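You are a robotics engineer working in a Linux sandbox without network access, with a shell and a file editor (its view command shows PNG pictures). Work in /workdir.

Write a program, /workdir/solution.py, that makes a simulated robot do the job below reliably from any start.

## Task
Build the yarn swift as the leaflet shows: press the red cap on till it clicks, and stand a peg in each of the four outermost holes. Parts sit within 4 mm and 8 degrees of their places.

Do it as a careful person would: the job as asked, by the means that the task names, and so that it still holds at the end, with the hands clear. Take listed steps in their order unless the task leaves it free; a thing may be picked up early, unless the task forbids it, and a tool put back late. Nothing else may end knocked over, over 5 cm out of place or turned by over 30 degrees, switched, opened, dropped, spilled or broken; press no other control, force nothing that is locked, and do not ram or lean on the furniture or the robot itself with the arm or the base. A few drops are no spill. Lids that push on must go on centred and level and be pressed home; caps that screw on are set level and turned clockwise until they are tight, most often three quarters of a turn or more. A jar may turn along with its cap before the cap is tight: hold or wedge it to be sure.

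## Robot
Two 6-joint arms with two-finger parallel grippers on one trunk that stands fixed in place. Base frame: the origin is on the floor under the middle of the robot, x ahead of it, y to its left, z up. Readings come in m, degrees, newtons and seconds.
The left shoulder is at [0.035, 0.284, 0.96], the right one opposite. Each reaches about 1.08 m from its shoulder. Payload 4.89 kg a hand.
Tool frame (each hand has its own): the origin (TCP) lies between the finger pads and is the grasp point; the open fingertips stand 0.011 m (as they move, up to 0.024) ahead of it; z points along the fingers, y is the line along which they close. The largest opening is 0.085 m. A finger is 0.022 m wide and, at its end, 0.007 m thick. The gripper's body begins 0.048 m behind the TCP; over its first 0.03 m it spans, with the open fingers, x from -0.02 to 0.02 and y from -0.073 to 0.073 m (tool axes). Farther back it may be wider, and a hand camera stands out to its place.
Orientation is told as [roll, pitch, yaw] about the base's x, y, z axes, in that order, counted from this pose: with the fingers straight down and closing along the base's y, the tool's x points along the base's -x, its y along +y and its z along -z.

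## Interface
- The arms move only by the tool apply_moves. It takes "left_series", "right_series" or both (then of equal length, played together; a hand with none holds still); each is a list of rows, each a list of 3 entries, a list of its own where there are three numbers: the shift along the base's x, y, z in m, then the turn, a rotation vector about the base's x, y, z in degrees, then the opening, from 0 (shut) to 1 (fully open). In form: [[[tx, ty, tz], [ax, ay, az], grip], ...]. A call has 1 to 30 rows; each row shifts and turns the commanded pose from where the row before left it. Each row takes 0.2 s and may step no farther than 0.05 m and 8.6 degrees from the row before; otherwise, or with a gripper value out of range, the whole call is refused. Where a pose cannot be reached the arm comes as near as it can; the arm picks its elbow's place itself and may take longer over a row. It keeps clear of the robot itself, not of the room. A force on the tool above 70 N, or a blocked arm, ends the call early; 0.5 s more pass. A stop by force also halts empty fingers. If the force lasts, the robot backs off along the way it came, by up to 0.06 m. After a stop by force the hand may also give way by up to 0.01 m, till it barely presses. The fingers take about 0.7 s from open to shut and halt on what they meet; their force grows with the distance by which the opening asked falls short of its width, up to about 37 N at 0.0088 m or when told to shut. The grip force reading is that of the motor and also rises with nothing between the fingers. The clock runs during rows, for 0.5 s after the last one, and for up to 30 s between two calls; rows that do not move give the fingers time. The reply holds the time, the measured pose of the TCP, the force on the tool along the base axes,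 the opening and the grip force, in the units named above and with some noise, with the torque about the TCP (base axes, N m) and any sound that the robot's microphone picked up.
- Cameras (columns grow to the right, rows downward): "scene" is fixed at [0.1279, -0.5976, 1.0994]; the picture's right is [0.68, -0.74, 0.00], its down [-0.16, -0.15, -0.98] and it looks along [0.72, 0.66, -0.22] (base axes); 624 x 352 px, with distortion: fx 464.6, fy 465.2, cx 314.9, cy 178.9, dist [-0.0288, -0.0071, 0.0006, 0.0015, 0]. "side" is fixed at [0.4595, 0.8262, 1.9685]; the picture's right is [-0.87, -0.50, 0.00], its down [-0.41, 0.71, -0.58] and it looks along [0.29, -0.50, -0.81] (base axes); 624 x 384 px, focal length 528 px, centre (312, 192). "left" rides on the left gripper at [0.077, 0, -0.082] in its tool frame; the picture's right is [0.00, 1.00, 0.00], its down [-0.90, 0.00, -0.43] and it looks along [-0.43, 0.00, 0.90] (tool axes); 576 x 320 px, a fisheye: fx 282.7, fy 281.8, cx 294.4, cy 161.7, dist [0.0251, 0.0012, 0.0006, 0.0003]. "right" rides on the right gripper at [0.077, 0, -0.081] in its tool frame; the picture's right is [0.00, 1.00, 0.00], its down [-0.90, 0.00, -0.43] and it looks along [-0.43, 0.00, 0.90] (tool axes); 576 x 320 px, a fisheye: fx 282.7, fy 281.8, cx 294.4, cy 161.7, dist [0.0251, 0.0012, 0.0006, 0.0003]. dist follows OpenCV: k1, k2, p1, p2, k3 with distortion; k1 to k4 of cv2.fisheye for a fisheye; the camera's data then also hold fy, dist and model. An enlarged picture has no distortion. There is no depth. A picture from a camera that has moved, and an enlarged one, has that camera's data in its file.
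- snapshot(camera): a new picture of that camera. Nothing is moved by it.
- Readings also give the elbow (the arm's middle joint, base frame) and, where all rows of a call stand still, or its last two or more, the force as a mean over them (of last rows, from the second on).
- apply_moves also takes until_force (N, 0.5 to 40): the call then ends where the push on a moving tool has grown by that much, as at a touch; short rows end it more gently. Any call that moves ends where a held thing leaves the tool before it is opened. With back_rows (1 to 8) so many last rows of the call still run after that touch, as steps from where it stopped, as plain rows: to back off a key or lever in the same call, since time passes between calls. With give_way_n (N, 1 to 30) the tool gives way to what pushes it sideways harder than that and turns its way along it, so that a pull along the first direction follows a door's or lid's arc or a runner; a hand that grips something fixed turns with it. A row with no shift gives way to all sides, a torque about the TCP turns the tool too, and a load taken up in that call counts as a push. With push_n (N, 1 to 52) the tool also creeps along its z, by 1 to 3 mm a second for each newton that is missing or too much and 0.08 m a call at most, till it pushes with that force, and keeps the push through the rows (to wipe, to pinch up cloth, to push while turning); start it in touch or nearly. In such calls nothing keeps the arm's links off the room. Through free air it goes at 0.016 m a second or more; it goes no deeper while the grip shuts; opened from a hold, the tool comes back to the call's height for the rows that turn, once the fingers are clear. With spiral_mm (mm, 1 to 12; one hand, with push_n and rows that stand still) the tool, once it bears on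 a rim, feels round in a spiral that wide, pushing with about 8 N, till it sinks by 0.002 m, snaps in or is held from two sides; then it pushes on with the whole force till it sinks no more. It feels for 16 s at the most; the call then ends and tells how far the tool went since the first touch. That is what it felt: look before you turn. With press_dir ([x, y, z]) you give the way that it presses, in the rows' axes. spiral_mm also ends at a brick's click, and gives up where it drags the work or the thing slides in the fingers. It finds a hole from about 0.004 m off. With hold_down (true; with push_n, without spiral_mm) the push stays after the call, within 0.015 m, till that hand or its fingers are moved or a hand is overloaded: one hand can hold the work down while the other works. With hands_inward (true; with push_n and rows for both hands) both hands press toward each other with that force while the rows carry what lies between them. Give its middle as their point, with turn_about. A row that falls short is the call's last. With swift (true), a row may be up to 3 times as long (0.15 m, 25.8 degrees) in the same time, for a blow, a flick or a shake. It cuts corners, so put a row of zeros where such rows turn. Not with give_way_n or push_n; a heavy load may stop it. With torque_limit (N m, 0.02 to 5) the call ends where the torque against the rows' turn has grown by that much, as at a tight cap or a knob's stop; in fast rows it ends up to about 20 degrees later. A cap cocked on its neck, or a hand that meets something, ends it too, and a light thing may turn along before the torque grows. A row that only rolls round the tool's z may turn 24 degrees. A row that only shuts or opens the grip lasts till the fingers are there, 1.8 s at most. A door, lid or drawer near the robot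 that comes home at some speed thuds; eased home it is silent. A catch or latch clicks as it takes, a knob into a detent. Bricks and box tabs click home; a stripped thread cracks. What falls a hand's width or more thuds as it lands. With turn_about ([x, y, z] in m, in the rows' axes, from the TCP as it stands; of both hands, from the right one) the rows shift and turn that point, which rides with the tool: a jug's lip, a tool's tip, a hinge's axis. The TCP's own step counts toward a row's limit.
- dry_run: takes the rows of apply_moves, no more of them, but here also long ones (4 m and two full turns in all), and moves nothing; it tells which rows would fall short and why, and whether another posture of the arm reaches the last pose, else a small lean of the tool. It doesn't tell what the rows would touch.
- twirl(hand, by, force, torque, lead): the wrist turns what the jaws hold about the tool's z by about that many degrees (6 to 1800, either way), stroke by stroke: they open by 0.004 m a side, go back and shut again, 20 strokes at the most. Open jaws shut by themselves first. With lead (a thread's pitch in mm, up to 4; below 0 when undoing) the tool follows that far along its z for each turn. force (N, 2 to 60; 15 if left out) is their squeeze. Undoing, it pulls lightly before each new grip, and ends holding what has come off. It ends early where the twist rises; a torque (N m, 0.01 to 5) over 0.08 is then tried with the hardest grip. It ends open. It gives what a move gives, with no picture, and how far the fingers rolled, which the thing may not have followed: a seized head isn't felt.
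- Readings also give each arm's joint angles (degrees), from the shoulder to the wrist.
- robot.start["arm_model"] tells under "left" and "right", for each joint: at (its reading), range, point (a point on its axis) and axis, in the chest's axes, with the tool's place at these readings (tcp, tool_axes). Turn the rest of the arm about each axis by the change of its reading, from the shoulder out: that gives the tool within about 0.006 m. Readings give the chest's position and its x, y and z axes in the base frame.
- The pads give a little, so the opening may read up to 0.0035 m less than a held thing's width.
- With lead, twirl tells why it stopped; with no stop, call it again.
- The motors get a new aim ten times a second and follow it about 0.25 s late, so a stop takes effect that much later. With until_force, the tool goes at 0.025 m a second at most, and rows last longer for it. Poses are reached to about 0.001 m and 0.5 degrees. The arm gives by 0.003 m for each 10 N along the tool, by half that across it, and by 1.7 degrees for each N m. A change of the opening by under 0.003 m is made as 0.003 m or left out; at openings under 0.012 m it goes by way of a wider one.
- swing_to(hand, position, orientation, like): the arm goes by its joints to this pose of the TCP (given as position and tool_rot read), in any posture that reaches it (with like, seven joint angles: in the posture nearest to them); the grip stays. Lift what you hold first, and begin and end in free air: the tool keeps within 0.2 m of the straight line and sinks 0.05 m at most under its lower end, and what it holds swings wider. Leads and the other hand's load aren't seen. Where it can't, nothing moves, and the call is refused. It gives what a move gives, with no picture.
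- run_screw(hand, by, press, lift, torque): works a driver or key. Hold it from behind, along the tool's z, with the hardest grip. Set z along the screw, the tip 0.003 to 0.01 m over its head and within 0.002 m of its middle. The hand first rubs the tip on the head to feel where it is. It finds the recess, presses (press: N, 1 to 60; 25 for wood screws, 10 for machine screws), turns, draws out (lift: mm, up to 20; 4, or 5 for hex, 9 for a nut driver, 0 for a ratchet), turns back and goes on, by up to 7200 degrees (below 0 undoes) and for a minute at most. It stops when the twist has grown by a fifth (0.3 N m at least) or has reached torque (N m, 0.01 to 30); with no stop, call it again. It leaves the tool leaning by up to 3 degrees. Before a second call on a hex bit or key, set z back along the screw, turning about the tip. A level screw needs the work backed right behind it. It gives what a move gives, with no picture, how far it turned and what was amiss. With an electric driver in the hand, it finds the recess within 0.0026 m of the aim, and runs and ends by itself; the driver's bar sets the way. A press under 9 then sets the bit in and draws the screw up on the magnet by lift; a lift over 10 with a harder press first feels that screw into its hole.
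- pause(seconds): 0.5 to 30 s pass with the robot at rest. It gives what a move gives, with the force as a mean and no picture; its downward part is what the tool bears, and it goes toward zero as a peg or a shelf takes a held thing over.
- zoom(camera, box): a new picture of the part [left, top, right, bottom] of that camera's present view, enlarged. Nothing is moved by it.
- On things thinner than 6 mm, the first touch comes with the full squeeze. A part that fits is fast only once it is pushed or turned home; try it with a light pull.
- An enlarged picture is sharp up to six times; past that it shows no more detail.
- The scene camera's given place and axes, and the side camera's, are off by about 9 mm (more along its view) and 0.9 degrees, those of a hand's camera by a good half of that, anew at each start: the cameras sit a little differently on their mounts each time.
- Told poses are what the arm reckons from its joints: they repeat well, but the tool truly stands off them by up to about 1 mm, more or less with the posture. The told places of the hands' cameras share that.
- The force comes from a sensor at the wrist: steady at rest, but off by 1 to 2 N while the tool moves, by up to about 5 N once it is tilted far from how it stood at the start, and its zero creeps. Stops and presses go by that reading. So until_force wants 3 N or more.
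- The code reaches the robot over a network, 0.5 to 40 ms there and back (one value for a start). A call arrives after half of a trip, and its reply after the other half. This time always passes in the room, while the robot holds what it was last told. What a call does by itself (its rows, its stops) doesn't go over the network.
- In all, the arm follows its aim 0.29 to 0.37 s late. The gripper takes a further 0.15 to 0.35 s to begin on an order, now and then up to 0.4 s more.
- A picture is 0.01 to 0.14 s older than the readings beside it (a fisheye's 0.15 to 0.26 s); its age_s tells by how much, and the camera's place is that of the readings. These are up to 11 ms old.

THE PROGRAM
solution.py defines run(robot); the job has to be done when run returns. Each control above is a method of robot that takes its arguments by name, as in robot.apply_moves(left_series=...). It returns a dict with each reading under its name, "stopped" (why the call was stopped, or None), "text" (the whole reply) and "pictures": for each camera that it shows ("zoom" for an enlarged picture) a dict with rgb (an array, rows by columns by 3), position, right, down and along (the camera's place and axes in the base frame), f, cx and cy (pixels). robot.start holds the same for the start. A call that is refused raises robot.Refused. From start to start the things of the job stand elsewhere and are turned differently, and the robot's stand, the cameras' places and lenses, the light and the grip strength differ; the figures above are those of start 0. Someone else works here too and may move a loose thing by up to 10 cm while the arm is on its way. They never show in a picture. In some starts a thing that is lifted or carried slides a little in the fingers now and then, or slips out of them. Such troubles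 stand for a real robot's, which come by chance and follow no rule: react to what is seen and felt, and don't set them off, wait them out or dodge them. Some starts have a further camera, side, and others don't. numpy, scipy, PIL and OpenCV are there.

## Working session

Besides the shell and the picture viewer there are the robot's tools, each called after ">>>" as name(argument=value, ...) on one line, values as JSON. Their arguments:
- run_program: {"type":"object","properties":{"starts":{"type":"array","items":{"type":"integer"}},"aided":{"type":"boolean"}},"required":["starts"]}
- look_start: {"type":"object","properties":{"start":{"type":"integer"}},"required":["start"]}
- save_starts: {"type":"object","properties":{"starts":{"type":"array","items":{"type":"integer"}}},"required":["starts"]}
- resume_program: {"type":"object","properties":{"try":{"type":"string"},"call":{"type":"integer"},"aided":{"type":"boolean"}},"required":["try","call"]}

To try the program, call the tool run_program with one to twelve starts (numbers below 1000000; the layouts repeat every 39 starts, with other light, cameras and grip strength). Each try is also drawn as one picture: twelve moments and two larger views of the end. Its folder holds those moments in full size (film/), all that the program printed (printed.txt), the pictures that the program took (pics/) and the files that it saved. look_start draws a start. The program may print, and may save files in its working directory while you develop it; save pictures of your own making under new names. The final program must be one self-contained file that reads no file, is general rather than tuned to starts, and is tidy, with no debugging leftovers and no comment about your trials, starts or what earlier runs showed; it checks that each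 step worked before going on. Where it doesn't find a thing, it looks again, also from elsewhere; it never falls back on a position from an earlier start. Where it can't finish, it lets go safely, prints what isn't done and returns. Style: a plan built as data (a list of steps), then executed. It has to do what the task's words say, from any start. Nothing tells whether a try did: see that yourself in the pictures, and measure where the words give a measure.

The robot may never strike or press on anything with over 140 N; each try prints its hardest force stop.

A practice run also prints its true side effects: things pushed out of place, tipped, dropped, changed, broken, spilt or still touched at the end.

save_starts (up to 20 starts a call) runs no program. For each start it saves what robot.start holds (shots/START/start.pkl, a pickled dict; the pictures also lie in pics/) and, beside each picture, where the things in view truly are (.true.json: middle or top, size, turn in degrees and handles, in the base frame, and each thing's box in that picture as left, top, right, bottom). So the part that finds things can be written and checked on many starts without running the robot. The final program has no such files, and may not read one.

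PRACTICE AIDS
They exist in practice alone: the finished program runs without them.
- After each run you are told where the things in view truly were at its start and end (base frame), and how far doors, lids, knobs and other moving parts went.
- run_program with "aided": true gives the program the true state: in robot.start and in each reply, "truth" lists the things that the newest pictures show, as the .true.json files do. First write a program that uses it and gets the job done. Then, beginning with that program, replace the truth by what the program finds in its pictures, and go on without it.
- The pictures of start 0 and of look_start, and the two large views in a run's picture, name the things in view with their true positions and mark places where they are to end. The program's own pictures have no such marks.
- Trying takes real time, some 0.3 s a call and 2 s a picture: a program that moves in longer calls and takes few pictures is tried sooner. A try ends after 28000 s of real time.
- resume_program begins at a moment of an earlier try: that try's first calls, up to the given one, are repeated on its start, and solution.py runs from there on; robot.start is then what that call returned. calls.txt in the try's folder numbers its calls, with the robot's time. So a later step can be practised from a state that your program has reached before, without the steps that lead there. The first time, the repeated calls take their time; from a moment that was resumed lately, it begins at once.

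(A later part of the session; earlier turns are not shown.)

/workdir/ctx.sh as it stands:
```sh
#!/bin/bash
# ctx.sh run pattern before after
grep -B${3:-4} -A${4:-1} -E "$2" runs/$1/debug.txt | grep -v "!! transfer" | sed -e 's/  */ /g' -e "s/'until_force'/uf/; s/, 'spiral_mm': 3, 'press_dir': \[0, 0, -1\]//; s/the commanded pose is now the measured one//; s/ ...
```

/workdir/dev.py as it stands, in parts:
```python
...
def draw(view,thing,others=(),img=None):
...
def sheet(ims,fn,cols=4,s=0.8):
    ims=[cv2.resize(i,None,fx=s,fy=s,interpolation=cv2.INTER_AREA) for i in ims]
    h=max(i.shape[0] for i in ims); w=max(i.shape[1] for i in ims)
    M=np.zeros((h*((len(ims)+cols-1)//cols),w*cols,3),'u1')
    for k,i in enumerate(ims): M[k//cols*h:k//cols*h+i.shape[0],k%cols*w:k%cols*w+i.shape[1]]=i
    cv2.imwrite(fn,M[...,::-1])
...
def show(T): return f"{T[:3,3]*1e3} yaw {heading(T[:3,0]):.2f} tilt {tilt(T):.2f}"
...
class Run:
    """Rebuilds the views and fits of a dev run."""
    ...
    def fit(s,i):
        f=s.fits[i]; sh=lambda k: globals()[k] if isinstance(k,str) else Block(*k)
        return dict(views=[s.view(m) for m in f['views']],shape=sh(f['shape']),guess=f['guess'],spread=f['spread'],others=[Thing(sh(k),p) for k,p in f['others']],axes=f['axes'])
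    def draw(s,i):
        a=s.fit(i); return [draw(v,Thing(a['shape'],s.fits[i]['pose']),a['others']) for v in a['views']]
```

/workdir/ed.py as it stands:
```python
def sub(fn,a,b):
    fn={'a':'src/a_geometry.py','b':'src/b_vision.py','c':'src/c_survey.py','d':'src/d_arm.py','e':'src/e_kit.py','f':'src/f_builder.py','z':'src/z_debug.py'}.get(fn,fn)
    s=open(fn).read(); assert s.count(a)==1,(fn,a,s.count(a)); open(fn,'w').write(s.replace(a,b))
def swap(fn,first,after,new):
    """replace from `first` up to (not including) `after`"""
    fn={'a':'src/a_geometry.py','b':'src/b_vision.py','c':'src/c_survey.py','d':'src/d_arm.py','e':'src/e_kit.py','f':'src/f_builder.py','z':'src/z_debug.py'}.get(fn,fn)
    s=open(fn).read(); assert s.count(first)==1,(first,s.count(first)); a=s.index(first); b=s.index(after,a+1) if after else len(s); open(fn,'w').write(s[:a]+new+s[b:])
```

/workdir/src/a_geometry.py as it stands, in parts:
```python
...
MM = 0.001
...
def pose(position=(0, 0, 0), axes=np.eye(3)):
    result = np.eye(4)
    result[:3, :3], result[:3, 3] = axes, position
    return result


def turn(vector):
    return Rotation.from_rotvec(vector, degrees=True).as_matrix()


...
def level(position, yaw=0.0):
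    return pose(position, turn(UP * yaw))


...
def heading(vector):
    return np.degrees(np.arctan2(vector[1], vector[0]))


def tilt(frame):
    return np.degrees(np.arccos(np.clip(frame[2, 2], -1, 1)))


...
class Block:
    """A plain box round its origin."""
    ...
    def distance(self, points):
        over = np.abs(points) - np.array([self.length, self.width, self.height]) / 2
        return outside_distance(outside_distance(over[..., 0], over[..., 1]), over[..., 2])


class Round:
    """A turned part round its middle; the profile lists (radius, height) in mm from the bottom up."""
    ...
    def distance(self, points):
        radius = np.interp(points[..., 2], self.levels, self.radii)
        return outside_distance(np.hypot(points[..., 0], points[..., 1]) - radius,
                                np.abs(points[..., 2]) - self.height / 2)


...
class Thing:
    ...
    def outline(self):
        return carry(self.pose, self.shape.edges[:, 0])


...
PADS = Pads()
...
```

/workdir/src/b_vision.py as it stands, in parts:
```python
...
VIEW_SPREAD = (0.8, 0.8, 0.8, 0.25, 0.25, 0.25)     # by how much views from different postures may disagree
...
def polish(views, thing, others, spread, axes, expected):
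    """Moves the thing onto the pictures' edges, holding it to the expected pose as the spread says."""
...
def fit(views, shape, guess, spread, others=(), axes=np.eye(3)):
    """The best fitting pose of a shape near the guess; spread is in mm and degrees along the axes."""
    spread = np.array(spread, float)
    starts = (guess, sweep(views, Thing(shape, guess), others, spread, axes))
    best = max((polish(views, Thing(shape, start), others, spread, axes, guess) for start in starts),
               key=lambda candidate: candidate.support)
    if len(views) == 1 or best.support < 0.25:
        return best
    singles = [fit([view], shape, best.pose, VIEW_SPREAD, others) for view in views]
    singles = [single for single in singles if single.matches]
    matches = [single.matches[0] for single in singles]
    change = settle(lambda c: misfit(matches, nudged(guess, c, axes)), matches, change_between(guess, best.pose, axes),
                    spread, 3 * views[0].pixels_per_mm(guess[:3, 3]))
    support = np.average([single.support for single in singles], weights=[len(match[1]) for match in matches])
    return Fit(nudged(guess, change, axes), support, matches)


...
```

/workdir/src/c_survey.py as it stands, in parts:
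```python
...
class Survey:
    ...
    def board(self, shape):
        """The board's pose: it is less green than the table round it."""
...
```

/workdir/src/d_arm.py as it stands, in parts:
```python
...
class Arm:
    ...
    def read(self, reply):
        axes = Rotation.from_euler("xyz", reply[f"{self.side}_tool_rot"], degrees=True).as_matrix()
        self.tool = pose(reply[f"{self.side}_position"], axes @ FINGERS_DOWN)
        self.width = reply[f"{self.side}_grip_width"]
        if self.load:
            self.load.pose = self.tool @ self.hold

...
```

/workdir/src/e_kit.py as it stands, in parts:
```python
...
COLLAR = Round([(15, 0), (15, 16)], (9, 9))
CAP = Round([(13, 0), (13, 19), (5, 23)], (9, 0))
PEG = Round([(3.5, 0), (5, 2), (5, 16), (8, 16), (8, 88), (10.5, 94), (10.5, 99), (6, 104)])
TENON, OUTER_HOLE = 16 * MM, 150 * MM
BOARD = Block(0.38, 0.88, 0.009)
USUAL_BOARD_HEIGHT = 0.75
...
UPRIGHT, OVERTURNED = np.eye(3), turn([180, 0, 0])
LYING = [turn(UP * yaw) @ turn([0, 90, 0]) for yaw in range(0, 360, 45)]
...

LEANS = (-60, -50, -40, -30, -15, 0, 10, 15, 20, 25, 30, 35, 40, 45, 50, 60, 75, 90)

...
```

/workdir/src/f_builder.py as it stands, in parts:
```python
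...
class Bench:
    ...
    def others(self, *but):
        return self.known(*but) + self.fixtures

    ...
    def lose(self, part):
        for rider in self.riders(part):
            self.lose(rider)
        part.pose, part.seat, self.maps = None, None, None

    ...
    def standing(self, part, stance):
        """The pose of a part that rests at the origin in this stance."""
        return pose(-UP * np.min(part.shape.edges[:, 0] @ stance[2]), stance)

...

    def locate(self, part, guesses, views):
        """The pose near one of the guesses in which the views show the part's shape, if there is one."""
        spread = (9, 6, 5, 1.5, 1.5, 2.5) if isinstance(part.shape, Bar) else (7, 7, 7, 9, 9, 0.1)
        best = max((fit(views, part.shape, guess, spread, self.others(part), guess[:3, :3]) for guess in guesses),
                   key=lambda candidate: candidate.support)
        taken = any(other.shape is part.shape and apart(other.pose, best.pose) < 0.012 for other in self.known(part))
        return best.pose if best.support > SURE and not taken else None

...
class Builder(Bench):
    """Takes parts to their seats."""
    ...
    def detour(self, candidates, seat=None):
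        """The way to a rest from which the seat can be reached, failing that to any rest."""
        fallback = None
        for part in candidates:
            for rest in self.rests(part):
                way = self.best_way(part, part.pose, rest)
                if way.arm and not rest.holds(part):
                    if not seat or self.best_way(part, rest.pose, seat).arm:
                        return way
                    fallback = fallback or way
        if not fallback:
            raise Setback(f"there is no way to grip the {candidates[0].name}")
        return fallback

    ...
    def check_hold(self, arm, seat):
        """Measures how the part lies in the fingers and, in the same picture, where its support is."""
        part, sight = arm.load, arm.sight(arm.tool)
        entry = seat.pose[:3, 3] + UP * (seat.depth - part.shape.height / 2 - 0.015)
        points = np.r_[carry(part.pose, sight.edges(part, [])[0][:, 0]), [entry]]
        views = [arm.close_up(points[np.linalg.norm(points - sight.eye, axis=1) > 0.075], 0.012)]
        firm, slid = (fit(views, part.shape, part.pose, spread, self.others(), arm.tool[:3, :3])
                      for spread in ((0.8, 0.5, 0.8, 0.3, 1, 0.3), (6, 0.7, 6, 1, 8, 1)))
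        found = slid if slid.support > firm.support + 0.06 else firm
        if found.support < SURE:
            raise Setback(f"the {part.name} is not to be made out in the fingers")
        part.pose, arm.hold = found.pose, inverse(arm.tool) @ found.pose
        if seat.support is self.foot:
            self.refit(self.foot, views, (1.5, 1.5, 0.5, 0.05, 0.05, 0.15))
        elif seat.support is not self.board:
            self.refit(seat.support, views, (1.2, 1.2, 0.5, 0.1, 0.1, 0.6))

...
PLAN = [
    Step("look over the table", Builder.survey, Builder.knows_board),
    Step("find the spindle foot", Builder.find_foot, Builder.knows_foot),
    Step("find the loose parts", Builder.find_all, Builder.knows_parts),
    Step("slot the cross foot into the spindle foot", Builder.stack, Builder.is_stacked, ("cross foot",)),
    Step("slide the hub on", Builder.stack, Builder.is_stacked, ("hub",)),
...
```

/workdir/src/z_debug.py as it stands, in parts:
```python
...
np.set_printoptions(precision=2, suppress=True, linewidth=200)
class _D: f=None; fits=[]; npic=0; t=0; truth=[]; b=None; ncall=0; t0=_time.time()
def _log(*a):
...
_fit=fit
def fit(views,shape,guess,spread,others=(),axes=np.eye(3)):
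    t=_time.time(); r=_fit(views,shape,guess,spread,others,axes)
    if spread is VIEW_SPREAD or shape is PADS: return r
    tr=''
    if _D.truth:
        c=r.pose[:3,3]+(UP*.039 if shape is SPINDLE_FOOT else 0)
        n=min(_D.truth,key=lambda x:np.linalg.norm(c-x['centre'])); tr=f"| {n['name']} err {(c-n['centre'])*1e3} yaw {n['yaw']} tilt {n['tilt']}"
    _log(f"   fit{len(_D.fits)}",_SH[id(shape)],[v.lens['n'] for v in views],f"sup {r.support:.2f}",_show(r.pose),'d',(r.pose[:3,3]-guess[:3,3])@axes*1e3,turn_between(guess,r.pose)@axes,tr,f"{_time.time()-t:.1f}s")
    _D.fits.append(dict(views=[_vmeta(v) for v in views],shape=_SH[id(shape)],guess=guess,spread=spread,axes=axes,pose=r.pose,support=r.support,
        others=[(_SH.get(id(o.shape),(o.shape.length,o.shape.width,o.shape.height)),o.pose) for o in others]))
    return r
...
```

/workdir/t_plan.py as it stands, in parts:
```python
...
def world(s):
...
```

```bash
cd /workdir && ./ctx.sh 016_start43 "lies badly" 14 22 220
```

```text
[ 424.0 #195] MEASURE_SWIFT right
[ 436.7 #200] fit68 SPINDLE_FOOT [198, 200] sup 0.85 [884.32 45.89 762.75] yaw -45.0 tilt 0.0 d [ 1.14 -0.4 0.74] [ 0.01 0.02 -0.31] | spindle foot err [ 0.32 -0.11 -0.25] yaw -45.0 tilt 0 2.3s
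[ 436.7 #200] fit69 LOWER_ARM [198, 200] sup 0.95 [884.79 46.22 816.14] yaw -44.8 tilt 0.0 d [-0.07 0. 0.18] [ 0.01 0.01 -0.01] | swift arm err [-0.21 0.22 0.14] yaw -45.0 tilt 0 1.7s
[ 436.7 #200] fit70 UPPER_ARM [198, 200] sup 0.80 [884.41 46.19 816.42] yaw 44.8 tilt 0.0 d [-0.26 0.41 0.07] [-0.02 -0.03 0.04] | swift arm err [-0.59 0.19 0.42] yaw -45.0 tilt 0 2.1s
[ 436.7 #200] PICK 
[ 443.4 #201] move right 1 {} [735.7 100.2 887.1] F [-0.5, -0.5, -0.4] T [0.05, -0.07, 0.05] w 0.0404 []
[ 447.7 #202] CONFIRM cap
[ 447.7 #203] fit71 CAP [203] sup 0.92 [996.62 -94.83 760.77] yaw 0.0 tilt 0.1 d [ 0.62 0.39 -0.94] [ 0.18 -0.17 0. ] | spindle cap err [-0.38 0.17 0.77] yaw -156.0 tilt 0 0.2s
[ 451.1 #204] move right 12 {uf: 6} [ 991.7 -103.4 781.4] F [0.3, 0.6, -0.8] T [-0.03, 0.04, 0.02] w 0.0404 []
[ 452.3 #205] move right 1 {} [ 991.7 -103.2 780.6] F [0.6, 0.7, -0.5] T [-0.04, 0.04, 0.02] w 0.0256 []
[ 454.0 #206] PLACE 
[ 458.0 #208] fit72 CAP [208] sup 0.75 [883.61 45.88 882.19] yaw -44.7 tilt 0.3 d [ 0.44 0.23 -0.46] [-0.16 -0.1 0.09] | spindle cap err [-0.39 -0.12 0.19] yaw 159.0 tilt 1 0.2s
[ 458.0 #208] fit73 CAP [208] sup 0.81 [880.4 45.01 884.45] yaw -44.8 tilt 3.0 d [ 2.2 0.24 -4.08] [-0.43 -3.08 0.23] | spindle cap err [-3.6 -0.99 2.45] yaw 159.0 tilt 1 0.2s
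[ 458.0 #208] fit74 SPINDLE_FOOT [208] sup 0.64 [884.93 45.97 762.98] yaw -45.0 tilt 0.0 d [0.38 0.49 0.23] [-0. 0. 0.] | spindle foot err [ 0.93 -0.03 -0.02] yaw -45.0 tilt 0 0.2s
[ 458.0 #208] !! place the cap lies badly in the fingers
[ 458.0 #208] RECOVER False
[ 458.0 #208] PUT_DOWN 
[ 462.9 #209] move right 30 {uf: 5} [874.7 43. 874.7] F [-0.3, 0.4, 1.0] T [-0.05, -0.02, -0.03] w 0.0256 ['stop 17 (right hand): TOUCH']
[ 464.0 #210] move right 1 {} [874.6 43. 874.7] F [-0.3, 0.2, -0.4] T [-0.02, -0.02, -0.01] w 0.0396 []
[ 465.9 #211] FOLLOW_UP cap [884.93 45.97 856.98] yaw -45.0 tilt 0.0
[ 478.1 #216] fit75 CAP [214, 216] sup 0.87 [884.24 46.69 855.03] yaw -45.0 tilt 0.6 d [-1. 0.03 -1.95] [ 0.56 0.05 -0. ] | spindle cap err [0.24 0.69 0.03] yaw 159.0 tilt 0 0.9s
[ 478.1 #216] fit76 CAP [214, 216] sup 0.86 [884.12 46.72 855.21] yaw -45.0 tilt 0.7 d [ -1.11 -0.05 -17.77] [ 0.69 -0.15 -0. ] | spindle cap err [0.12 0.72 0.21] yaw 159.0 tilt 0 1.0s
[ 478.1 #216] PRESS_CAP 
[ 481.5 #217] move left 1 {} [784.9 10.6 953.6] F [-1.4, -0.3, 1.4] T [0.02, -0.04, 0.01] w 0.04 []
[ 484.1 #218] CHECK_SEAT [884.93 45.97 856.98] yaw -45.0 tilt 0.0
[ 484.1 #218] CONFIRM cap
[ 484.1 #219] fit77 CAP [219] sup 0.98 [884.42 46.16 854.66] yaw -0.0 tilt 0.1 d [ 0.18 -0.53 -0.37] [-0.29 0.39 0. ] | spindle cap err [ 0.42 0.16 -0.34] yaw 159.0 tilt 0 0.3s
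[ 487.1 #221] move left 1 {} [889.9 44.6 922.5] F [0.1, 0.2, 1.4] T [0.0, 0.05, 0.0] w 0.0 []
[ 489.2 #222] move left 7 {uf: 5} [889.5 44.8 897.3] F [0.3, 0.3, 1.6] T [-0.03, 0.1, 0.0] w 0.0 []
[ 492.6 #223] move left 17 {uf: 18} [889.8 44.8 890.5] F [0.4, 0.2, 4.1] T [-0.05, 0.06, 0.0] w 0.0 ['heard: snap', 'stop 14 (left hand): TOUCH']
[ 495.8 #225] move left 1 {} [890. 44.6 940. ] F [-0.2, 0.4, 0.5] T [-0.04, -0.02, -0.01] w 0.04 []
[ 495.8 #225] TRANSFER peg 3 left cost 2.3 pick [ 869.89 -177.31 810.88] y-30 l35 seat [991.49 151.93 861.65] real 796
[ 495.8 #225] MEASURE_SWIFT left
[ 506.7 #229] fit78 SPINDLE_FOOT [227, 229] sup 0.79 [884.97 45.71 762.94] yaw -44.7 tilt 0.0 d [ 0.21 -0.16 -0.04] [0. 0.03 0.3 ] | spindle foot err [ 0.97 -0.29 -0.06] yaw -45.0 tilt 0 2.3s
[ 506.7 #229] fit79 LOWER_ARM [227, 229] sup 0.87 [885.21 46.21 816.09] yaw -43.7 tilt 0.0 d [-0.28 -0.05 -0.24] [-0. 0.04 0.84] | swift arm err [0.21 0.21 0.09] yaw -44.0 tilt 0 1.5s
[ 506.7 #229] fit80 UPPER_ARM [227, 229] sup 0.75 [884.19 46.7 816.57] yaw 45.0 tilt 0.1 d [-0.06 0.84 0.21] [-0.01 -0.06 -0.87] | swift arm err [-0.81 0.7 0.57] yaw -44.0 tilt 0 2.4s
[ 506.7 #229] PICK 
```

```bash
cd /workdir && cat > tmp/v.py <<'E'
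exec(open('dev.py').read())
r=Run('016_start45'); q=Run('016_start43')
raw=lambda r,i:[v.lens['rgb'] for v in r.fit(i)['views']]
ims=raw(r,19)+raw(r,67)+raw(q,72)+r.draw(19)+r.draw(67)+q.draw(72)+r.draw(20)+r.draw(67)+q.draw(73)
sheet(ims,'tmp/show.png',cols=4,s=0.62)
E
python3 tmp/v.py
```

```text
(no output)
```

View /workdir/tmp/show.png

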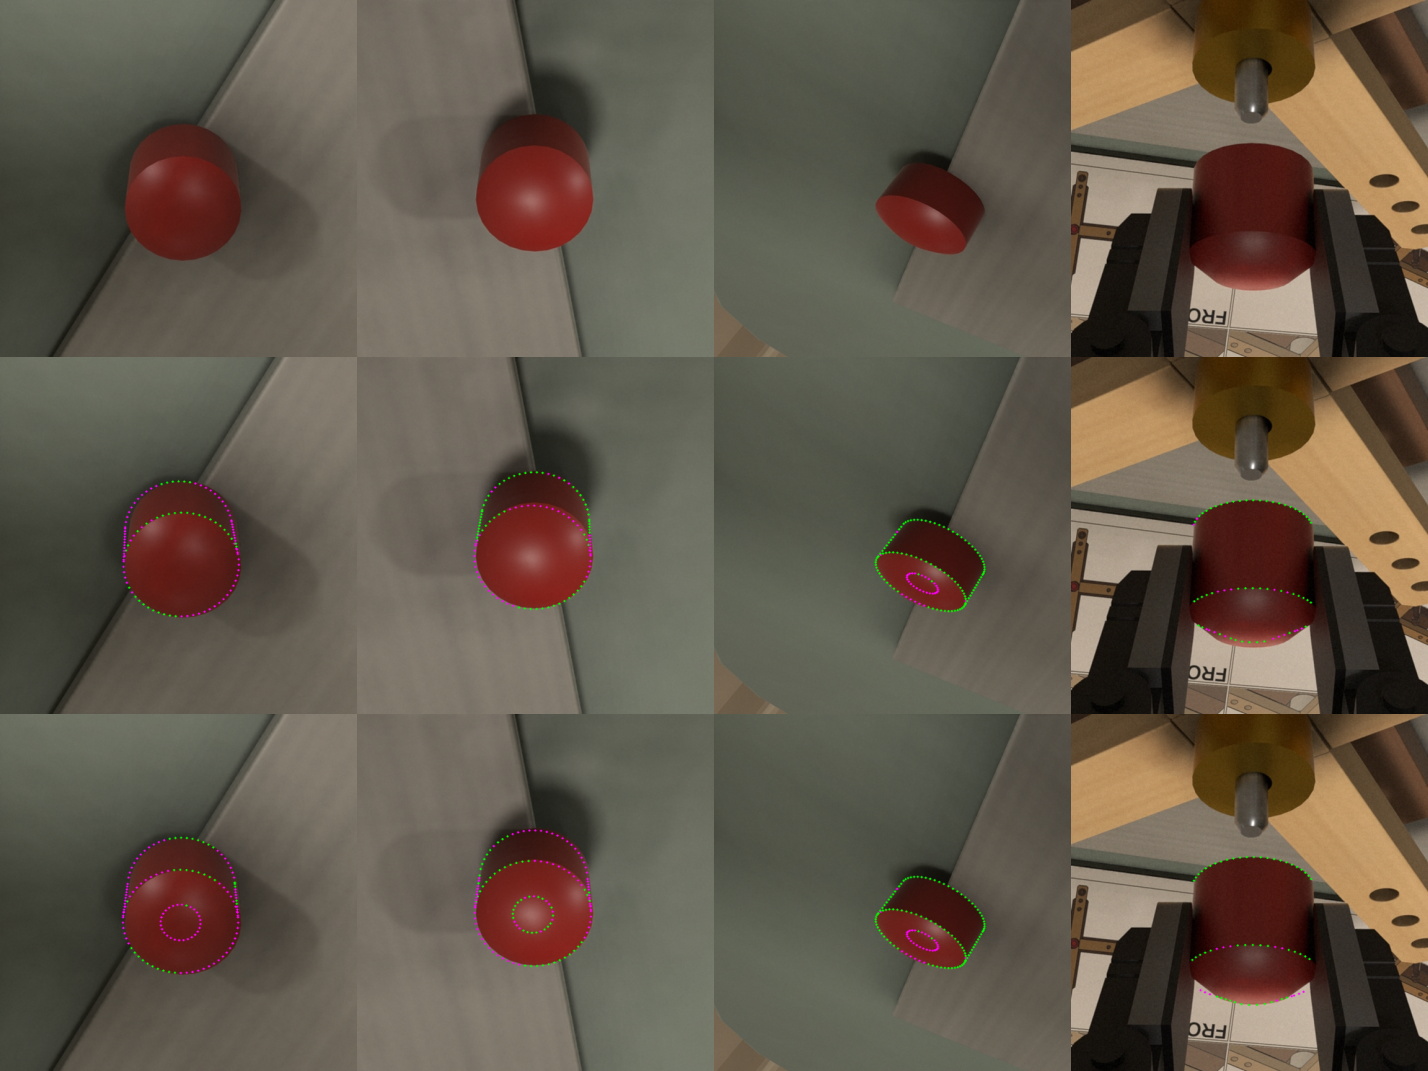

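```bash
cd /workdir && cat > tmp/v.py <<'E'
exec(open('dev.py').read())
A=[]
for d in sorted(glob.glob('runs/016_*')):
    r=Run(d)
    for i,f in enumerate(r.fits):
        if f['shape']=='CAP' and len(f['views'])==1 and f['spread'][0] in (0.8,2) and tilt(f['pose'])<20 and f['support']>.6: A.append((r.fit(i),f))
print(len(A))
for prof in ([(13,19),(5,23)],[(13,19),(7,23)],[(13,19),(8,23)],[(13,19),(9,23)],[(13,18),(8,23)],[(13,18),(7,23)],[(13,18.5),(8,23)],[(13,19),(10,21.5),(5,23)],[(13,18),(10,21.5),(5,23)]):
    S=Round([(13,0)]+prof,(9,0)); sup=[]; 
    for a,f in A:
        p=polish(a['views'],Thing(S,f['pose']),a['others'],np.array(a['spread'],float),a['axes'],a['guess']); sup.append((f['spread'][0],p.support))
    sup=np.array(sup); print(prof,[(round(sup[sup[:,0]==k,1].mean(),3),round(sup[sup[:,0]==k,1].min(),2)) for k in (0.8,2)])
ims=[a['views'][0].lens['rgb'] for a,f in A if f['spread'][0]==0.8][:8]
sheet(ims,'tmp/show.png',cols=4,s=0.62)
E
python3 tmp/v.py
```

```text
41
[(13, 19), (5, 23)] [(np.float64(0.764), np.float64(0.64)), (np.float64(0.974), np.float64(0.88))]
[(13, 19), (7, 23)] [(np.float64(0.771), np.float64(0.64)), (np.float64(0.973), np.float64(0.85))]
[(13, 19), (8, 23)] [(np.float64(0.773), np.float64(0.63)), (np.float64(0.825), np.float64(0.79))]
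[(13, 19), (9, 23)] [(np.float64(0.688), np.float64(0.52)), (np.float64(0.835), np.float64(0.72))]
[(13, 18), (8, 23)] [(np.float64(0.668), np.float64(0.57)), (np.float64(0.744), np.float64(0.61))]
[(13, 18), (7, 23)] [(np.float64(0.628), np.float64(0.38)), (np.float64(0.817), np.float64(0.64))]
[(13, 18.5), (8, 23)] [(np.float64(0.754), np.float64(0.67)), (np.float64(0.826), np.float64(0.79))]
[(13, 19), (10, 21.5), (5, 23)] [(np.float64(0.869), np.float64(0.75)), (np.float64(0.975), np.float64(0.86))]
[(13, 18), (10, 21.5), (5, 23)] [(np.float64(0.782), np.float64(0.62)), (np.float64(0.895), np.float64(0.7))]
```

View /workdir/tmp/show.png

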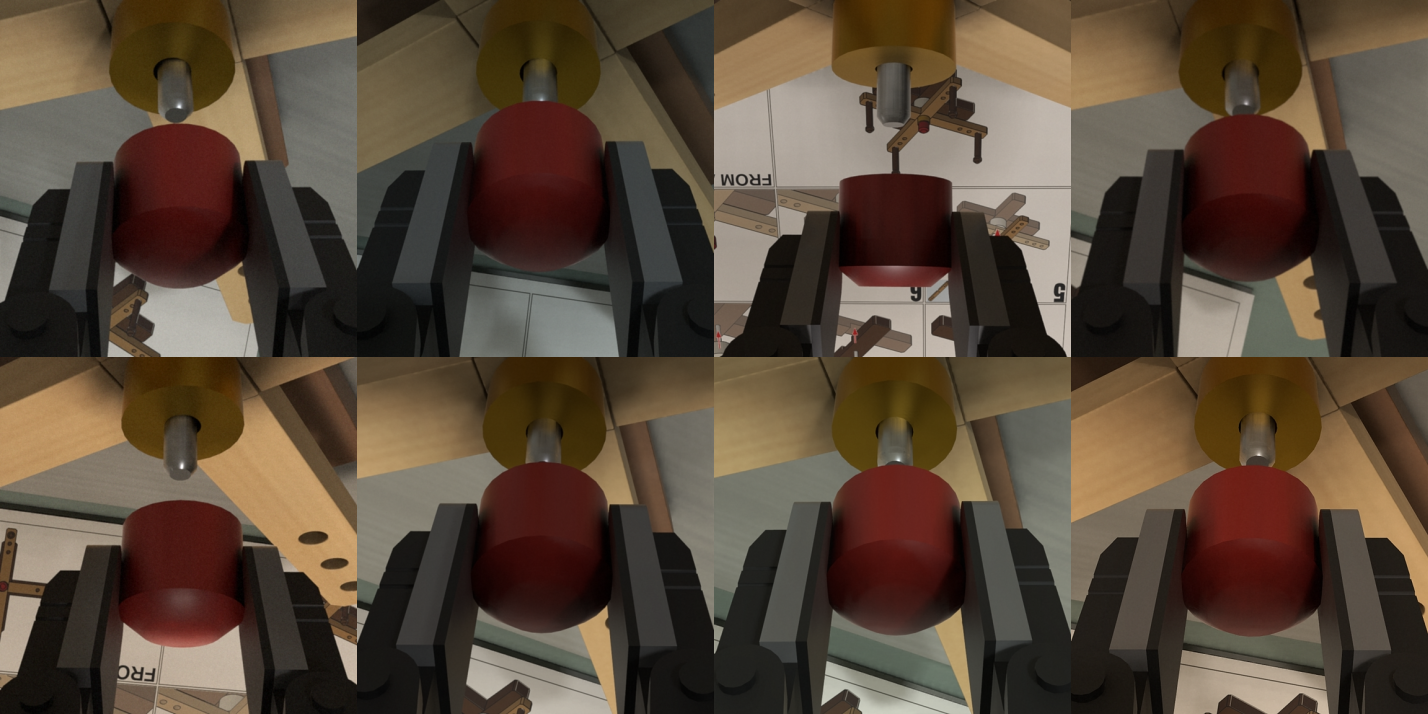

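```bash
cd /workdir && python3 - <<'E'
s=open('tmp/v.py').read()
a=s.index('for prof in'); b=s.index('\n',a)
s=s[:a]+"for prof in ([(13,19),(7.6,23)],[(13,19),(8,22.7)],[(13,19),(8,22.9),(5,23)],[(13,19),(10.5,21),(8,23)],[(13,19),(9,22.2),(7,23)],[(13,19),(9.5,21.8),(7.5,23)],[(13,19),(10,21.5),(6,23)],[(13,19),(10,21.5),(7,23)]):"+s[b:]
s=s.replace("ims=[a['views'][0].lens['rgb'] for a,f in A if f['spread'][0]==0.8][:8]","""S=Round([(13,0),(13,19),(7.6,23)],(9,0))
ims=[draw(a['views'][0],Thing(S,fit(**dict(a,shape=S)).pose)) for a,f in A if f['spread'][0]==0.8][:8]""").replace("cols=4,s=0.62","cols=4,s=0.7")
open('tmp/v.py','w').write(s)
E
python3 tmp/v.py | sed 's/np.float64//g'
```

```text
41
[(13, 19), (7.6, 23)] [((0.873), (0.68)), ((0.974), (0.88))]
[(13, 19), (8, 22.7)] [((0.872), (0.67)), ((0.974), (0.89))]
[(13, 19), (8, 22.9), (5, 23)] [((0.936), (0.88)), ((0.978), (0.95))]
[(13, 19), (10.5, 21), (8, 23)] [((0.524), (0.42)), ((0.565), (0.38))]
[(13, 19), (9, 22.2), (7, 23)] [((0.907), (0.8)), ((0.975), (0.87))]
[(13, 19), (9.5, 21.8), (7.5, 23)] [((0.918), (0.76)), ((0.976), (0.92))]
[(13, 19), (10, 21.5), (6, 23)] [((0.87), (0.75)), ((0.975), (0.87))]
[(13, 19), (10, 21.5), (7, 23)] [((0.874), (0.75)), ((0.974), (0.85))]
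```

View /workdir/tmp/show.png

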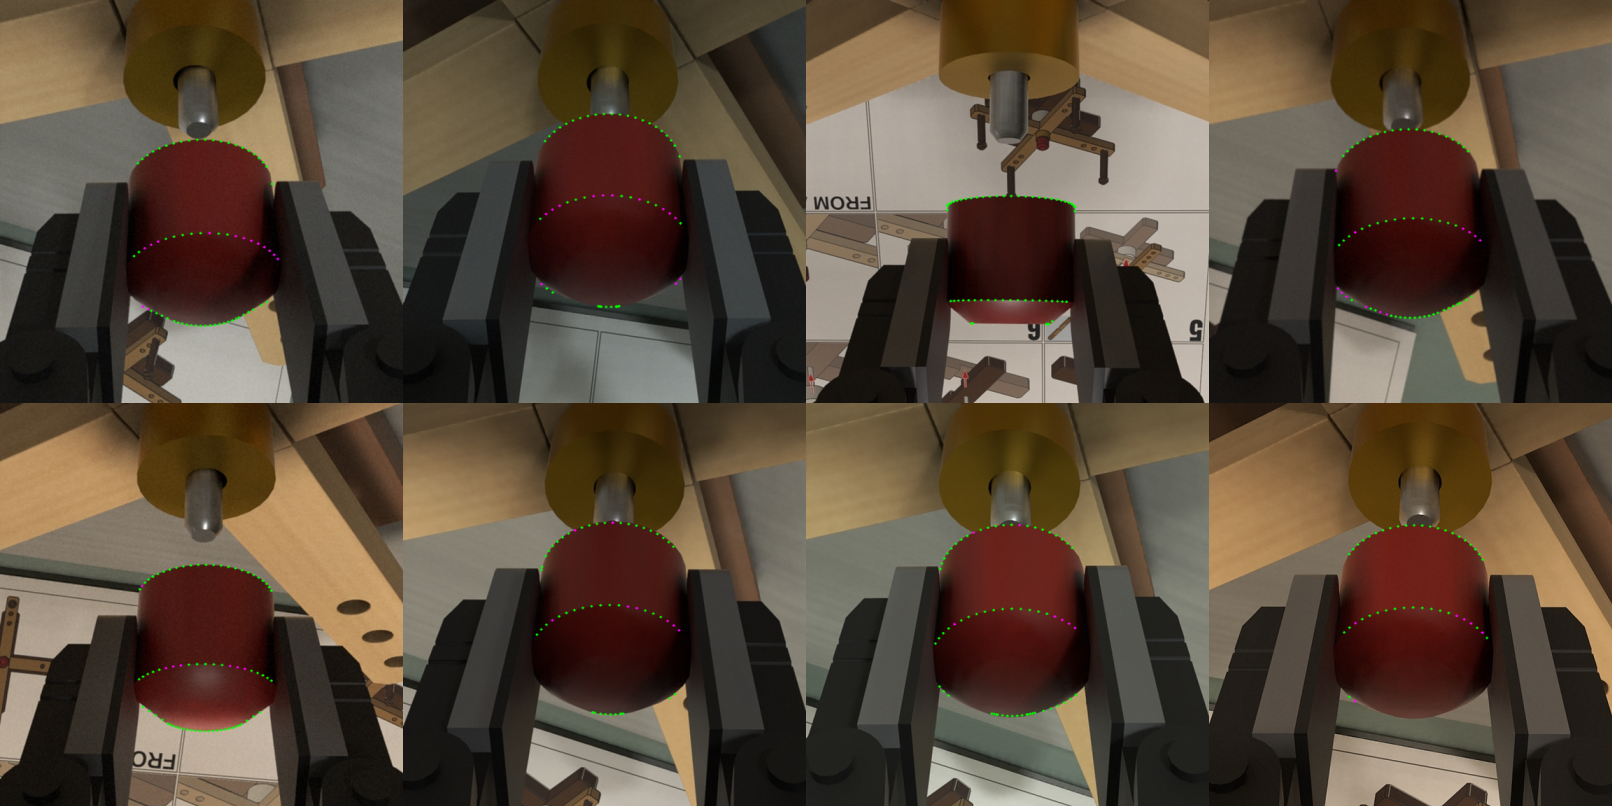

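```bash
cd /workdir && python3 - <<'E'
from ed import *
sub('e','CAP = Round([(13, 0), (13, 19), (5, 23)], (9, 0))','CAP = Round([(13, 0), (13, 19), (8, 22.9), (5, 23)], (9, 0))')
sub('e','BOARD = Block(0.38, 0.88, 0.009)','BOARD = Block(0.38, 0.88, 0.008)')
sub('b','''    singles = [fit([view], shape, best.pose, VIEW_SPREAD, others) for view in views]''','''    singles = [fit([view], shape, best.pose, np.maximum(VIEW_SPREAD, spread / 5), others, axes) for view in views]''')
sub('f','''        best = max((fit(views, part.shape, guess, spread, self.others(part), guess[:3, :3]) for guess in guesses),
                   key=lambda candidate: candidate.support)''','''        best = max((fit(views, part.shape, guess, spread, self.others(part), guess[:3, :3]) for guess in guesses),
                   key=lambda candidate: candidate.support - 0.04 * self.float_of(Thing(part.shape, candidate.pose)))''')
sub('f','''    def locate(self''','''    def float_of(self, thing):
        """By how many mm, four at most, the thing fails to rest on the board or on the table."""
        lowest = thing.outline()[:, 2].min() - self.height
        return min(abs(lowest) / MM, abs(lowest + BOARD.height) / MM, 4)

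    def locate(self''')
sub('f','''slid if slid.support > firm.support + 0.06 else firm''','''slid if slid.support > firm.support + 0.1 else firm''')
sub('z','''    t=_time.time(); r=_fit(views,shape,guess,spread,others,axes)
    if spread is VIEW_SPREAD or shape is PADS: return r''','''    t=_time.time(); _D.depth+=1
    try: r=_fit(views,shape,guess,spread,others,axes)
    finally: _D.depth-=1
    if _D.depth or shape is PADS: return r''')
sub('z','class _D: f=None;','class _D: depth=0; f=None;')
E
cat > t_loc.py <<'E'
exec(open('dev.py').read())
# re-run the two-view locate fits of round parts; group by views
for d in sorted(glob.glob(f'runs/{sys.argv[2]}_*'))[int(sys.argv[1])::2]:
    r=Run(d); L=open(d+'/debug.txt').read(); G={}
    for i,f in enumerate(r.fits):
        if len(f['views'])==2 and f['spread'][0]==7 and f['shape'] in sys.argv[3:]: G.setdefault((f['shape'],f['views'][0]['lens']['n']),[]).append(i)
    for (sh,n),I in G.items():
        old=[r.fits[i]['support'] for i in I]; res=[]
        for i in I:
            if r.fits[i]['support']<.3: continue
            f=fit(**r.fit(i)); m=re.search(rf'fit{i} .* err \[([^\]]*)\] yaw \S+ tilt (\d+)',L); e=np.array(m[1].split(),float)+(f.pose-r.fits[i]['pose'])[:3,3]*1e3
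            res.append((f.support,r.fits[i]['support'],tilt(f.pose),m[2],e,Thing(globals()[sh],f.pose).outline()[:,2].min()*1e3-749))
        res.sort(key=lambda x:-x[0])
        print(d[-2:],sh,' | '.join(f"{a:.2f}({b:.2f}) t{t:.0f}/{tt} {np.round(e,1)} low {lo:.1f}" for a,b,t,tt,e,lo in res[:2]))
E
export OMP_NUM_THREADS=1; python3 t_loc.py 0 016 CAP HUB COLLAR > tmp/a.txt & python3 t_loc.py 1 016 CAP HUB COLLAR > tmp/b.txt; wait; sort -k2,2 tmp/a.txt tmp/b.txt
```

```text
39 CAP 0.98(0.98) t0/0 [0.3 0.3 0.2] low -0.3 | 0.78(0.78) t180/0 [ 0.2  0.3 -3.7] low -4.2
40 CAP 0.96(0.84) t0/0 [-0.6 -0.4  0.5] low -0.0 | 0.75(0.75) t180/0 [-0.6 -0.5 -3.4] low -4.0
40 CAP 0.97(0.97) t0/0 [ 0.  -0.   0.9] low 0.3
41 CAP 0.94(0.89) t90/90 [-1.2  0.5 -0.6] low -9.7 | 0.59(0.74) t90/90 [-3.9 -2.3 -0.5] low -9.6
42 CAP 0.98(0.96) t0/0 [-0.8 -0.6  1.8] low 1.2 | 0.82(0.81) t180/0 [-0.9 -0.6 -2.1] low -2.6
43 CAP 0.96(0.96) t0/0 [-1.  -0.2  1.7] low 1.1 | 0.73(0.73) t180/0 [-2.1 -0.6 -0.8] low -1.4
43 CAP 0.99(0.86) t1/0 [0.1 0.7 0.2] low 94.5 | 0.98(0.87) t0/0 [0.2 0.7 0. ] low 94.4
44 CAP 0.96(0.96) t1/0 [-0.5 -1.1  1. ] low 0.4 | 0.79(0.79) t180/0 [-0.6 -1.1 -2.9] low -3.4
45 CAP 0.72(0.75) t180/0 [ 1.4 -0.6 -4.4] low -4.9
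45 CAP 0.99(0.63) t0/0 [ 0.4 -0.7 -1.1] low -1.6 | 0.82(0.82) t180/0 [ 0.4 -0.7 -4.9] low -5.5
46 CAP 0.98(0.99) t0/0 [-0.5  0.6  0.7] low 0.2 | 0.76(0.76) t180/0 [-0.6  0.6 -3.2] low -3.7
48 CAP 0.99(0.99) t1/0 [ 0.7 -0.1  0.2] low -0.6 | 0.79(0.79) t179/0 [ 0.7 -0.2 -3.7] low -4.3
51 CAP 
51 CAP 0.37(0.37) t1/0 [-16.2  -6.   23.7] low 96.1 | 0.35(0.36) t5/0 [-10.4  -4.4  17.6] low 89.1
51 CAP 0.94(0.75) t0/0 [-0.4  0.4 -0.6] low -1.2 | 0.73(0.73) t180/0 [-0.5  0.4 -4.5] low -5.0
51 CAP 0.97(0.97) t0/0 [ 0.   0.5 -0.6] low -1.2 | 0.75(0.54) t180/0 [-0.   0.5 -4.5] low -5.0
55 CAP 0.99(0.98) t0/0 [ 0.4  1.5 -0.4] low -0.9 | 0.77(0.76) t180/0 [ 0.4  1.5 -4.3] low -4.8
56 CAP 0.98(0.98) t0/0 [-0.7 -0.3  1.2] low 0.7 | 0.81(0.81) t180/0 [-0.7 -0.3 -2.7] low -3.2
39 COLLAR 0.91(0.93) t0/0 [ 0.4  0.4 -0.8] low -0.8
40 COLLAR 0.95(0.95) t0/0 [ 0.1 -0.1  0.4] low 0.3
41 COLLAR 0.98(0.98) t0/0 [-0.6  0.3 -0.4] low -0.5 | 0.36(0.33) t103/0 [-0.8  0.6  0.2] low -8.2
42 COLLAR 0.97(0.88) t1/0 [-0.8 -0.9  1.1] low 0.9
43 COLLAR 0.99(0.99) t1/0 [-0.4  0.7  0.1] low -0.1 | 0.33(0.30) t84/0 [-4.2  4.3  7. ] low -0.8
44 COLLAR 0.97(0.98) t0/0 [-0.6 -1.2  0.9] low 0.8 | 0.34(0.31) t106/0 [ 0.3 -1.7  0.6] low -8.0
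45 COLLAR 0.98(0.98) t1/0 [ 0.5 -0.9 -2. ] low -2.2
46 COLLAR 0.96(0.97) t0/0 [ 0.2  0.3 -0.2] low -0.3 | 0.35(0.33) t86/0 [0.7 3.1 3.5] low -4.0
48 COLLAR 0.98(0.98) t18/23 [ 0.8 -0.2 -0.5] low -8.8 | 0.34(0.33) t79/23 [-1.3  1.1  2.6] low -9.7
51 COLLAR 0.91(0.91) t0/0 [-0.4 -0.1 -0.8] low -0.8
55 COLLAR 0.97(0.86) t0/0 [ 0.5  1.3 -1.4] low -1.5 | 0.35(0.33) t97/0 [-2.2 -2.3  4.4] low -3.5
56 COLLAR 0.98(0.98) t0/0 [-0.8 -0.3  0.8] low 0.8 | 0.33(0.32) t94/0 [-1.   0.   0.2] low -7.3
39 HUB 
39 HUB 0.92(0.92) t0/0 [0.4 0.6 0.3] low 0.3
39 HUB 0.93(0.92) t0/0 [ 0.2  0.6 -0.6] low -0.7
40 HUB 0.98(0.98) t14/15 [ 0.1 -0.   0.4] low -8.1
41 HUB 0.97(0.97) t0/0 [-0.4  0.  -0.6] low -0.6
42 HUB 0.95(0.95) t0/0 [-0.7 -0.8  0.9] low 0.8
43 HUB 0.98(0.98) t0/0 [-0.5 -0.1  0.5] low 0.5
44 HUB 0.93(0.94) t1/0 [-0.6 -1.3  1.2] low 1.0 | 0.33(0.31) t91/0 [ 0.1 -8.3  7.7] low -1.7
45 HUB 0.99(0.99) t0/0 [ 0.4 -0.3 -1.1] low -1.3
46 HUB 0.98(0.98) t0/0 [-0.2  0.4 -0. ] low -0.2
48 HUB 0.99(0.99) t1/0 [ 0.4 -0.6 -1.1] low -1.3 | 0.33(0.34) t87/0 [-4.9  5.7  7.5] low -2.2
51 HUB 0.84(0.84) t1/0 [-0.1  0.1 -0.6] low -1.0
55 HUB 0.98(0.98) t0/0 [ 0.4  1.4 -0.5] low -0.6 | 0.33(0.32) t89/0 [-3.   6.2  6.1] low -3.2
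56 HUB 0.98(0.98) t0/0 [-0.9 -0.1  0.4] low 0.4
```

```bash
cd /workdir && for s in 39 43 46 55; do echo == $s; ./ctx.sh 016_start$s "!! (pick|place)" 2 14 200 | grep -E "move|!!|FOLLOW|SURVEY|sup 0\.[6-9]|TRANSFER" | head -9; done
```

```text
== 39
[ 195.0 #91] move right 19 {} [ 921.2 -220.6 926.3] F [-0.3, 0.4, -1.3] T [0.0, -0.03, 0.02] w 0.0101 ['heard: thud', 'stop 6 (right hand): the held thing left the tool; ']
[ 195.0 #91] !! place the hub left the fingers
[ 196.3 #92] move right 1 {} [ 921. -220.2 926.7] F [0.0, 0.1, -0.7] T [0.0, 0.0, 0.02] w 0.0241 []
[ 198.0 #93] FOLLOW_UP hub [884.98 95.35 791.75] yaw -45.0 tilt 0.0
[ 208.9 #98] SURVEY 
[ 213.7 #100] move left 1 {} [ 640.1 80.2 1029.6] F [1.4, -0.6, -1.0] T [0.09, 0.23, 0.04] w 0.0853 []
[ 225.7 #108] move right 1 {} [ 640.9 -80.7 1029.9] F [0.3, -0.1, 0.5] T [0.0, 0.04, 0.03] w 0.0853 []
[ 230.3 #113] FOLLOW_UP hub [ 936. -277. 764.57] yaw 0.0 tilt 0.0
[ 237.8 #117] fit39 HUB [115, 117] sup 0.92 [ 930.23 -277.44 763.44] yaw -0.0 tilt 0.3 d [-5.77 -0.44 -1.13] [ 0.13 -0.21 0. ] | swift hub err [ 0.23 0.56 -0.56] yaw 165.0 tilt 0 1.2s
== 43
[ 257.6 #114] move left 18 {} [853.1 253.8 910.7] F [0.5, -0.3, 0.0] T [0.03, 0.1, 0.01] w 0.0 ['heard: thud', 'stop 9 (left hand): the held thing left the tool; ']
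[ 257.6 #114] !! place the lower arm left the fingers
[ 258.9 #115] move left 1 {} [853.1 253.3 910.6] F [0.4, 0.3, 0.3] T [-0.05, 0.07, -0.01] w 0.014 []
[ 260.8 #116] FOLLOW_UP lower arm [885.06 46.48 815.78] yaw -44.7 tilt 0.0
[ 267.8 #120] SURVEY 
[ 275.0 #122] move left 1 {} [ 639.8 80.3 1029.9] F [1.2, 0.3, 0.3] T [-0.03, 0.18, -0.01] w 0.0852 []
[ 286.7 #130] move right 1 {} [ 640.3 -80.6 1030.3] F [-0.2, -0.7, 0.9] T [0.08, -0.01, 0.0] w 0.0852 []
[ 291.4 #135] FOLLOW_UP lower arm [897. 302. 758.14] yaw -10.0 tilt 0.0
[ 301.2 #140] fit45 LOWER_ARM [138, 140] sup 0.69 [898.51 303.61 757. ] yaw -8.4 tilt 0.4 d [ 1.21 1.84 -1.14] [-0.02 0.42 1.57] | swift arm err [-0.49 0.61 -1. ] yaw -9.0 tilt 0 1.2s
== 46
[ 239.1 #114] move left 16 {} [805. 272.6 911.4] F [0.2, 0.0, -0.6] T [-0.05, 0.04, -0.01] w 0.0 ['heard: thud', 'stop 7 (left hand): the held thing left the tool; ']
[ 239.1 #114] !! place the lower arm left the fingers
[ 240.3 #115] move left 1 {} [805. 272.3 911.3] F [0.0, 0.5, -0.2] T [-0.11, 0.02, -0.01] w 0.0139 []
[ 242.1 #116] FOLLOW_UP lower arm [835.22 46.22 815.34] yaw -45.0 tilt 0.0
[ 250.0 #120] SURVEY 
[ 257.3 #122] move left 1 {} [ 639.9 80.7 1030.2] F [0.1, 0.8, -0.1] T [-0.15, 0.03, -0.01] w 0.0852 []
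[ 272.4 #134] FOLLOW_UP lower arm [846. 317. 757.15] yaw -2.0 tilt 0.0
[ 282.4 #139] fit48 LOWER_ARM [137, 139] sup 0.97 [849.3 318.85 757.85] yaw -3.7 tilt 0.1 d [3.23 1.96 0.7 ] [-0.1 -0.03 -1.73] | swift arm err [ 0.3 0.85 -0.15] yaw -4.0 tilt 0 1.1s
[ 282.4 #139] TRANSFER lower arm left cost 5.1 pick [804.39 321.82 784.03] y-4 l0 seat [835.22 46.22 815.34] real 434
== 55
[ 227.3 #109] move left 17 {} [855.2 412.5 885.2] F [0.0, -0.2, -0.5] T [0.02, 0.0, -0.01] w 0.0 ['stop 4 (left hand): the held thing left the tool; ']
[ 227.3 #109] !! place the lower arm left the fingers
[ 228.6 #110] move left 1 {} [855.2 412.6 885.1] F [0.3, -0.4, -0.5] T [0.04, 0.04, -0.02] w 0.0139 []
[ 230.5 #111] FOLLOW_UP lower arm [884.83 95.53 816.31] yaw -44.9 tilt 0.0
[ 238.2 #115] SURVEY 
[ 245.1 #117] move left 1 {} [ 639.3 79.3 1029.7] F [0.5, -0.2, 0.7] T [0.03, 0.06, 0.02] w 0.0852 []
[ 260.2 #129] FOLLOW_UP lower arm [903. 416. 758.41] yaw 2.0 tilt 0.0
[ 269.4 #134] fit46 LOWER_ARM [132, 134] sup 0.96 [900.24 413.21 768.4 ] yaw 0.3 tilt 0.1 d [-2.86 -2.69 10. ] [ 0.05 0.01 -1.74] | swift arm err [0.24 0.21 0.4 ] yaw 0.0 tilt 0 1.3s
[ 269.4 #134] fit47 LOWER_ARM [132, 134] sup 0.96 [900.15 413.26 768.58] yaw 0.3 tilt 0.0 d [-2.94 -2.63 2.17] [ 0.04 0.01 -1.73] | swift arm err [0.15 0.26 0.58] yaw 0.0 tilt 0 1.6s
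```

```bash
cd /workdir && python3 - <<'E'
from ed import *
sub('f','candidate.support - 0.04 * self.float_of','candidate.support - 0.03 * self.float_of')
sub('e','LEANS = (-60, -50, -40, -30, -15, 0, 10, 15, 20, 25, 30, 35, 40, 45, 50, 60, 75, 90)','LEANS = (-150, -135, -120, -60, -50, -40, -30, -15, 0, 10, 15, 20, 25, 30, 35, 40, 45, 50, 60, 75, 90, 120, 135, 150)')
sub('f','''        if not fallback:
''','''        if not fallback:
            self.lose(candidates[0])
''')
E
cat > t_drop.py <<'E'
exec(open('t_plan.py').read().split("if __name__")[0])
# parts in random dropped stances: can the planner get them to their seats?
import io,contextlib
rng=np.random.default_rng(int(sys.argv[1])); Builder.transfer=fake; Builder.lose=lambda s,p:None
name,stance,N=sys.argv[2],sys.argv[3],int(sys.argv[4]); out=[]
for k in range(N):
    s=int(rng.integers(20)); b=world(s); b.t=time.time()
    steps=[st for st in PLAN[3:-3] if st.action is not Builder.press_cap]
    idx=[i for i,st in enumerate(steps) if st.details==((name,) if name!='peg' else (4,))][0]
    with contextlib.redirect_stdout(io.StringIO()):
        for st in steps[:idx]:
            for _ in range(4):
                if not st.is_done(b,*st.details): st.action(b,*st.details)
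    part=b.parts[name] if name!='peg' else [p for p in b.pegs if not p.seat][0]; p0=part.pose[:3,3].copy()
    S=dict(over=OVERTURNED,lying=LYING[0],side=turn([90,0,0]),up=UPRIGHT)[stance]
    while True:
        xy=p0[:2]+rng.normal(size=2)*.05+rng.random()*(b.foot.pose[:2,3]-p0[:2])*.5
        yaw=rng.uniform(-180,180) if not isinstance(part.shape,Bar) else heading(part.pose[:3,0])+rng.normal()*15
        on=b.board.distance(np.r_[xy,.745][None])[0]<0
        P=level((*xy,.749 if on else .741),yaw)@b.standing(part,S)
        if min(o.distance(Thing(part.shape,P).outline()).min() for o in b.others(part))>.002: break
    part.pose=P; st=steps[idx]; buf=io.StringIO(); n=0
    try:
        with contextlib.redirect_stdout(buf):
            while not st.is_done(b,*st.details) and n<6: st.action(b,*st.details); n+=1
        res=n if st.is_done(b,*st.details) else 'LOOP'
    except Setback as e: res=f'FAIL{n}'
    out.append(res)
    if isinstance(res,str) and len(sys.argv)>5: print(s,np.round(xy,3),round(yaw),res,'rel',np.round(xy-b.foot.pose[:2,3],3)); print(buf.getvalue()[:400],end='')
print(name,stance,out)
E
export OMP_NUM_THREADS=1; (python3 t_drop.py 0 cap over 10 v; python3 t_drop.py 0 cap lying 10 v; python3 t_drop.py 0 collar lying 10 v) > tmp/a.txt 2>&1 & (python3 t_drop.py 1 peg lying 12 v;  python3 t_drop.py 0 hub lying 10 v) > tmp/b.txt 2>&1; wait; cat tmp/a.txt tmp/b.txt
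```

```text
11 [ 0.81 -0.13] 15 FAIL0 rel [-0.02 -0.18]
0 [ 0.97 -0.03] 136 FAIL0 rel [ 0.09 -0.12]
cap over [2, 2, 'FAIL0', 2, 2, 3, 2, 2, 'FAIL0', 3]
11 [ 0.81 -0.13] 15 FAIL0 rel [-0.02 -0.18]
13 [ 0.86 -0.12] 156 FAIL0 rel [-0.02 -0.12]
0 [ 0.97 -0.03] 136 FAIL0 rel [ 0.09 -0.12]
cap lying [1, 1, 'FAIL0', 1, 2, 'FAIL0', 2, 2, 'FAIL0', 2]
15 [0.74 0.01] -150 FAIL0 rel [-0.1  -0.04]
collar lying [1, 2, 1, 1, 1, 1, 1, 1, 'FAIL0', 1]
<string>:16: RuntimeWarning: invalid value encountered in arccos
peg lying [1, 1, 2, 1, 1, 1, 1, 1, 2, 1, 1, 1]
hub lying [1, 1, 1, 1, 1, 1, 1, 1, 1, 1]
```

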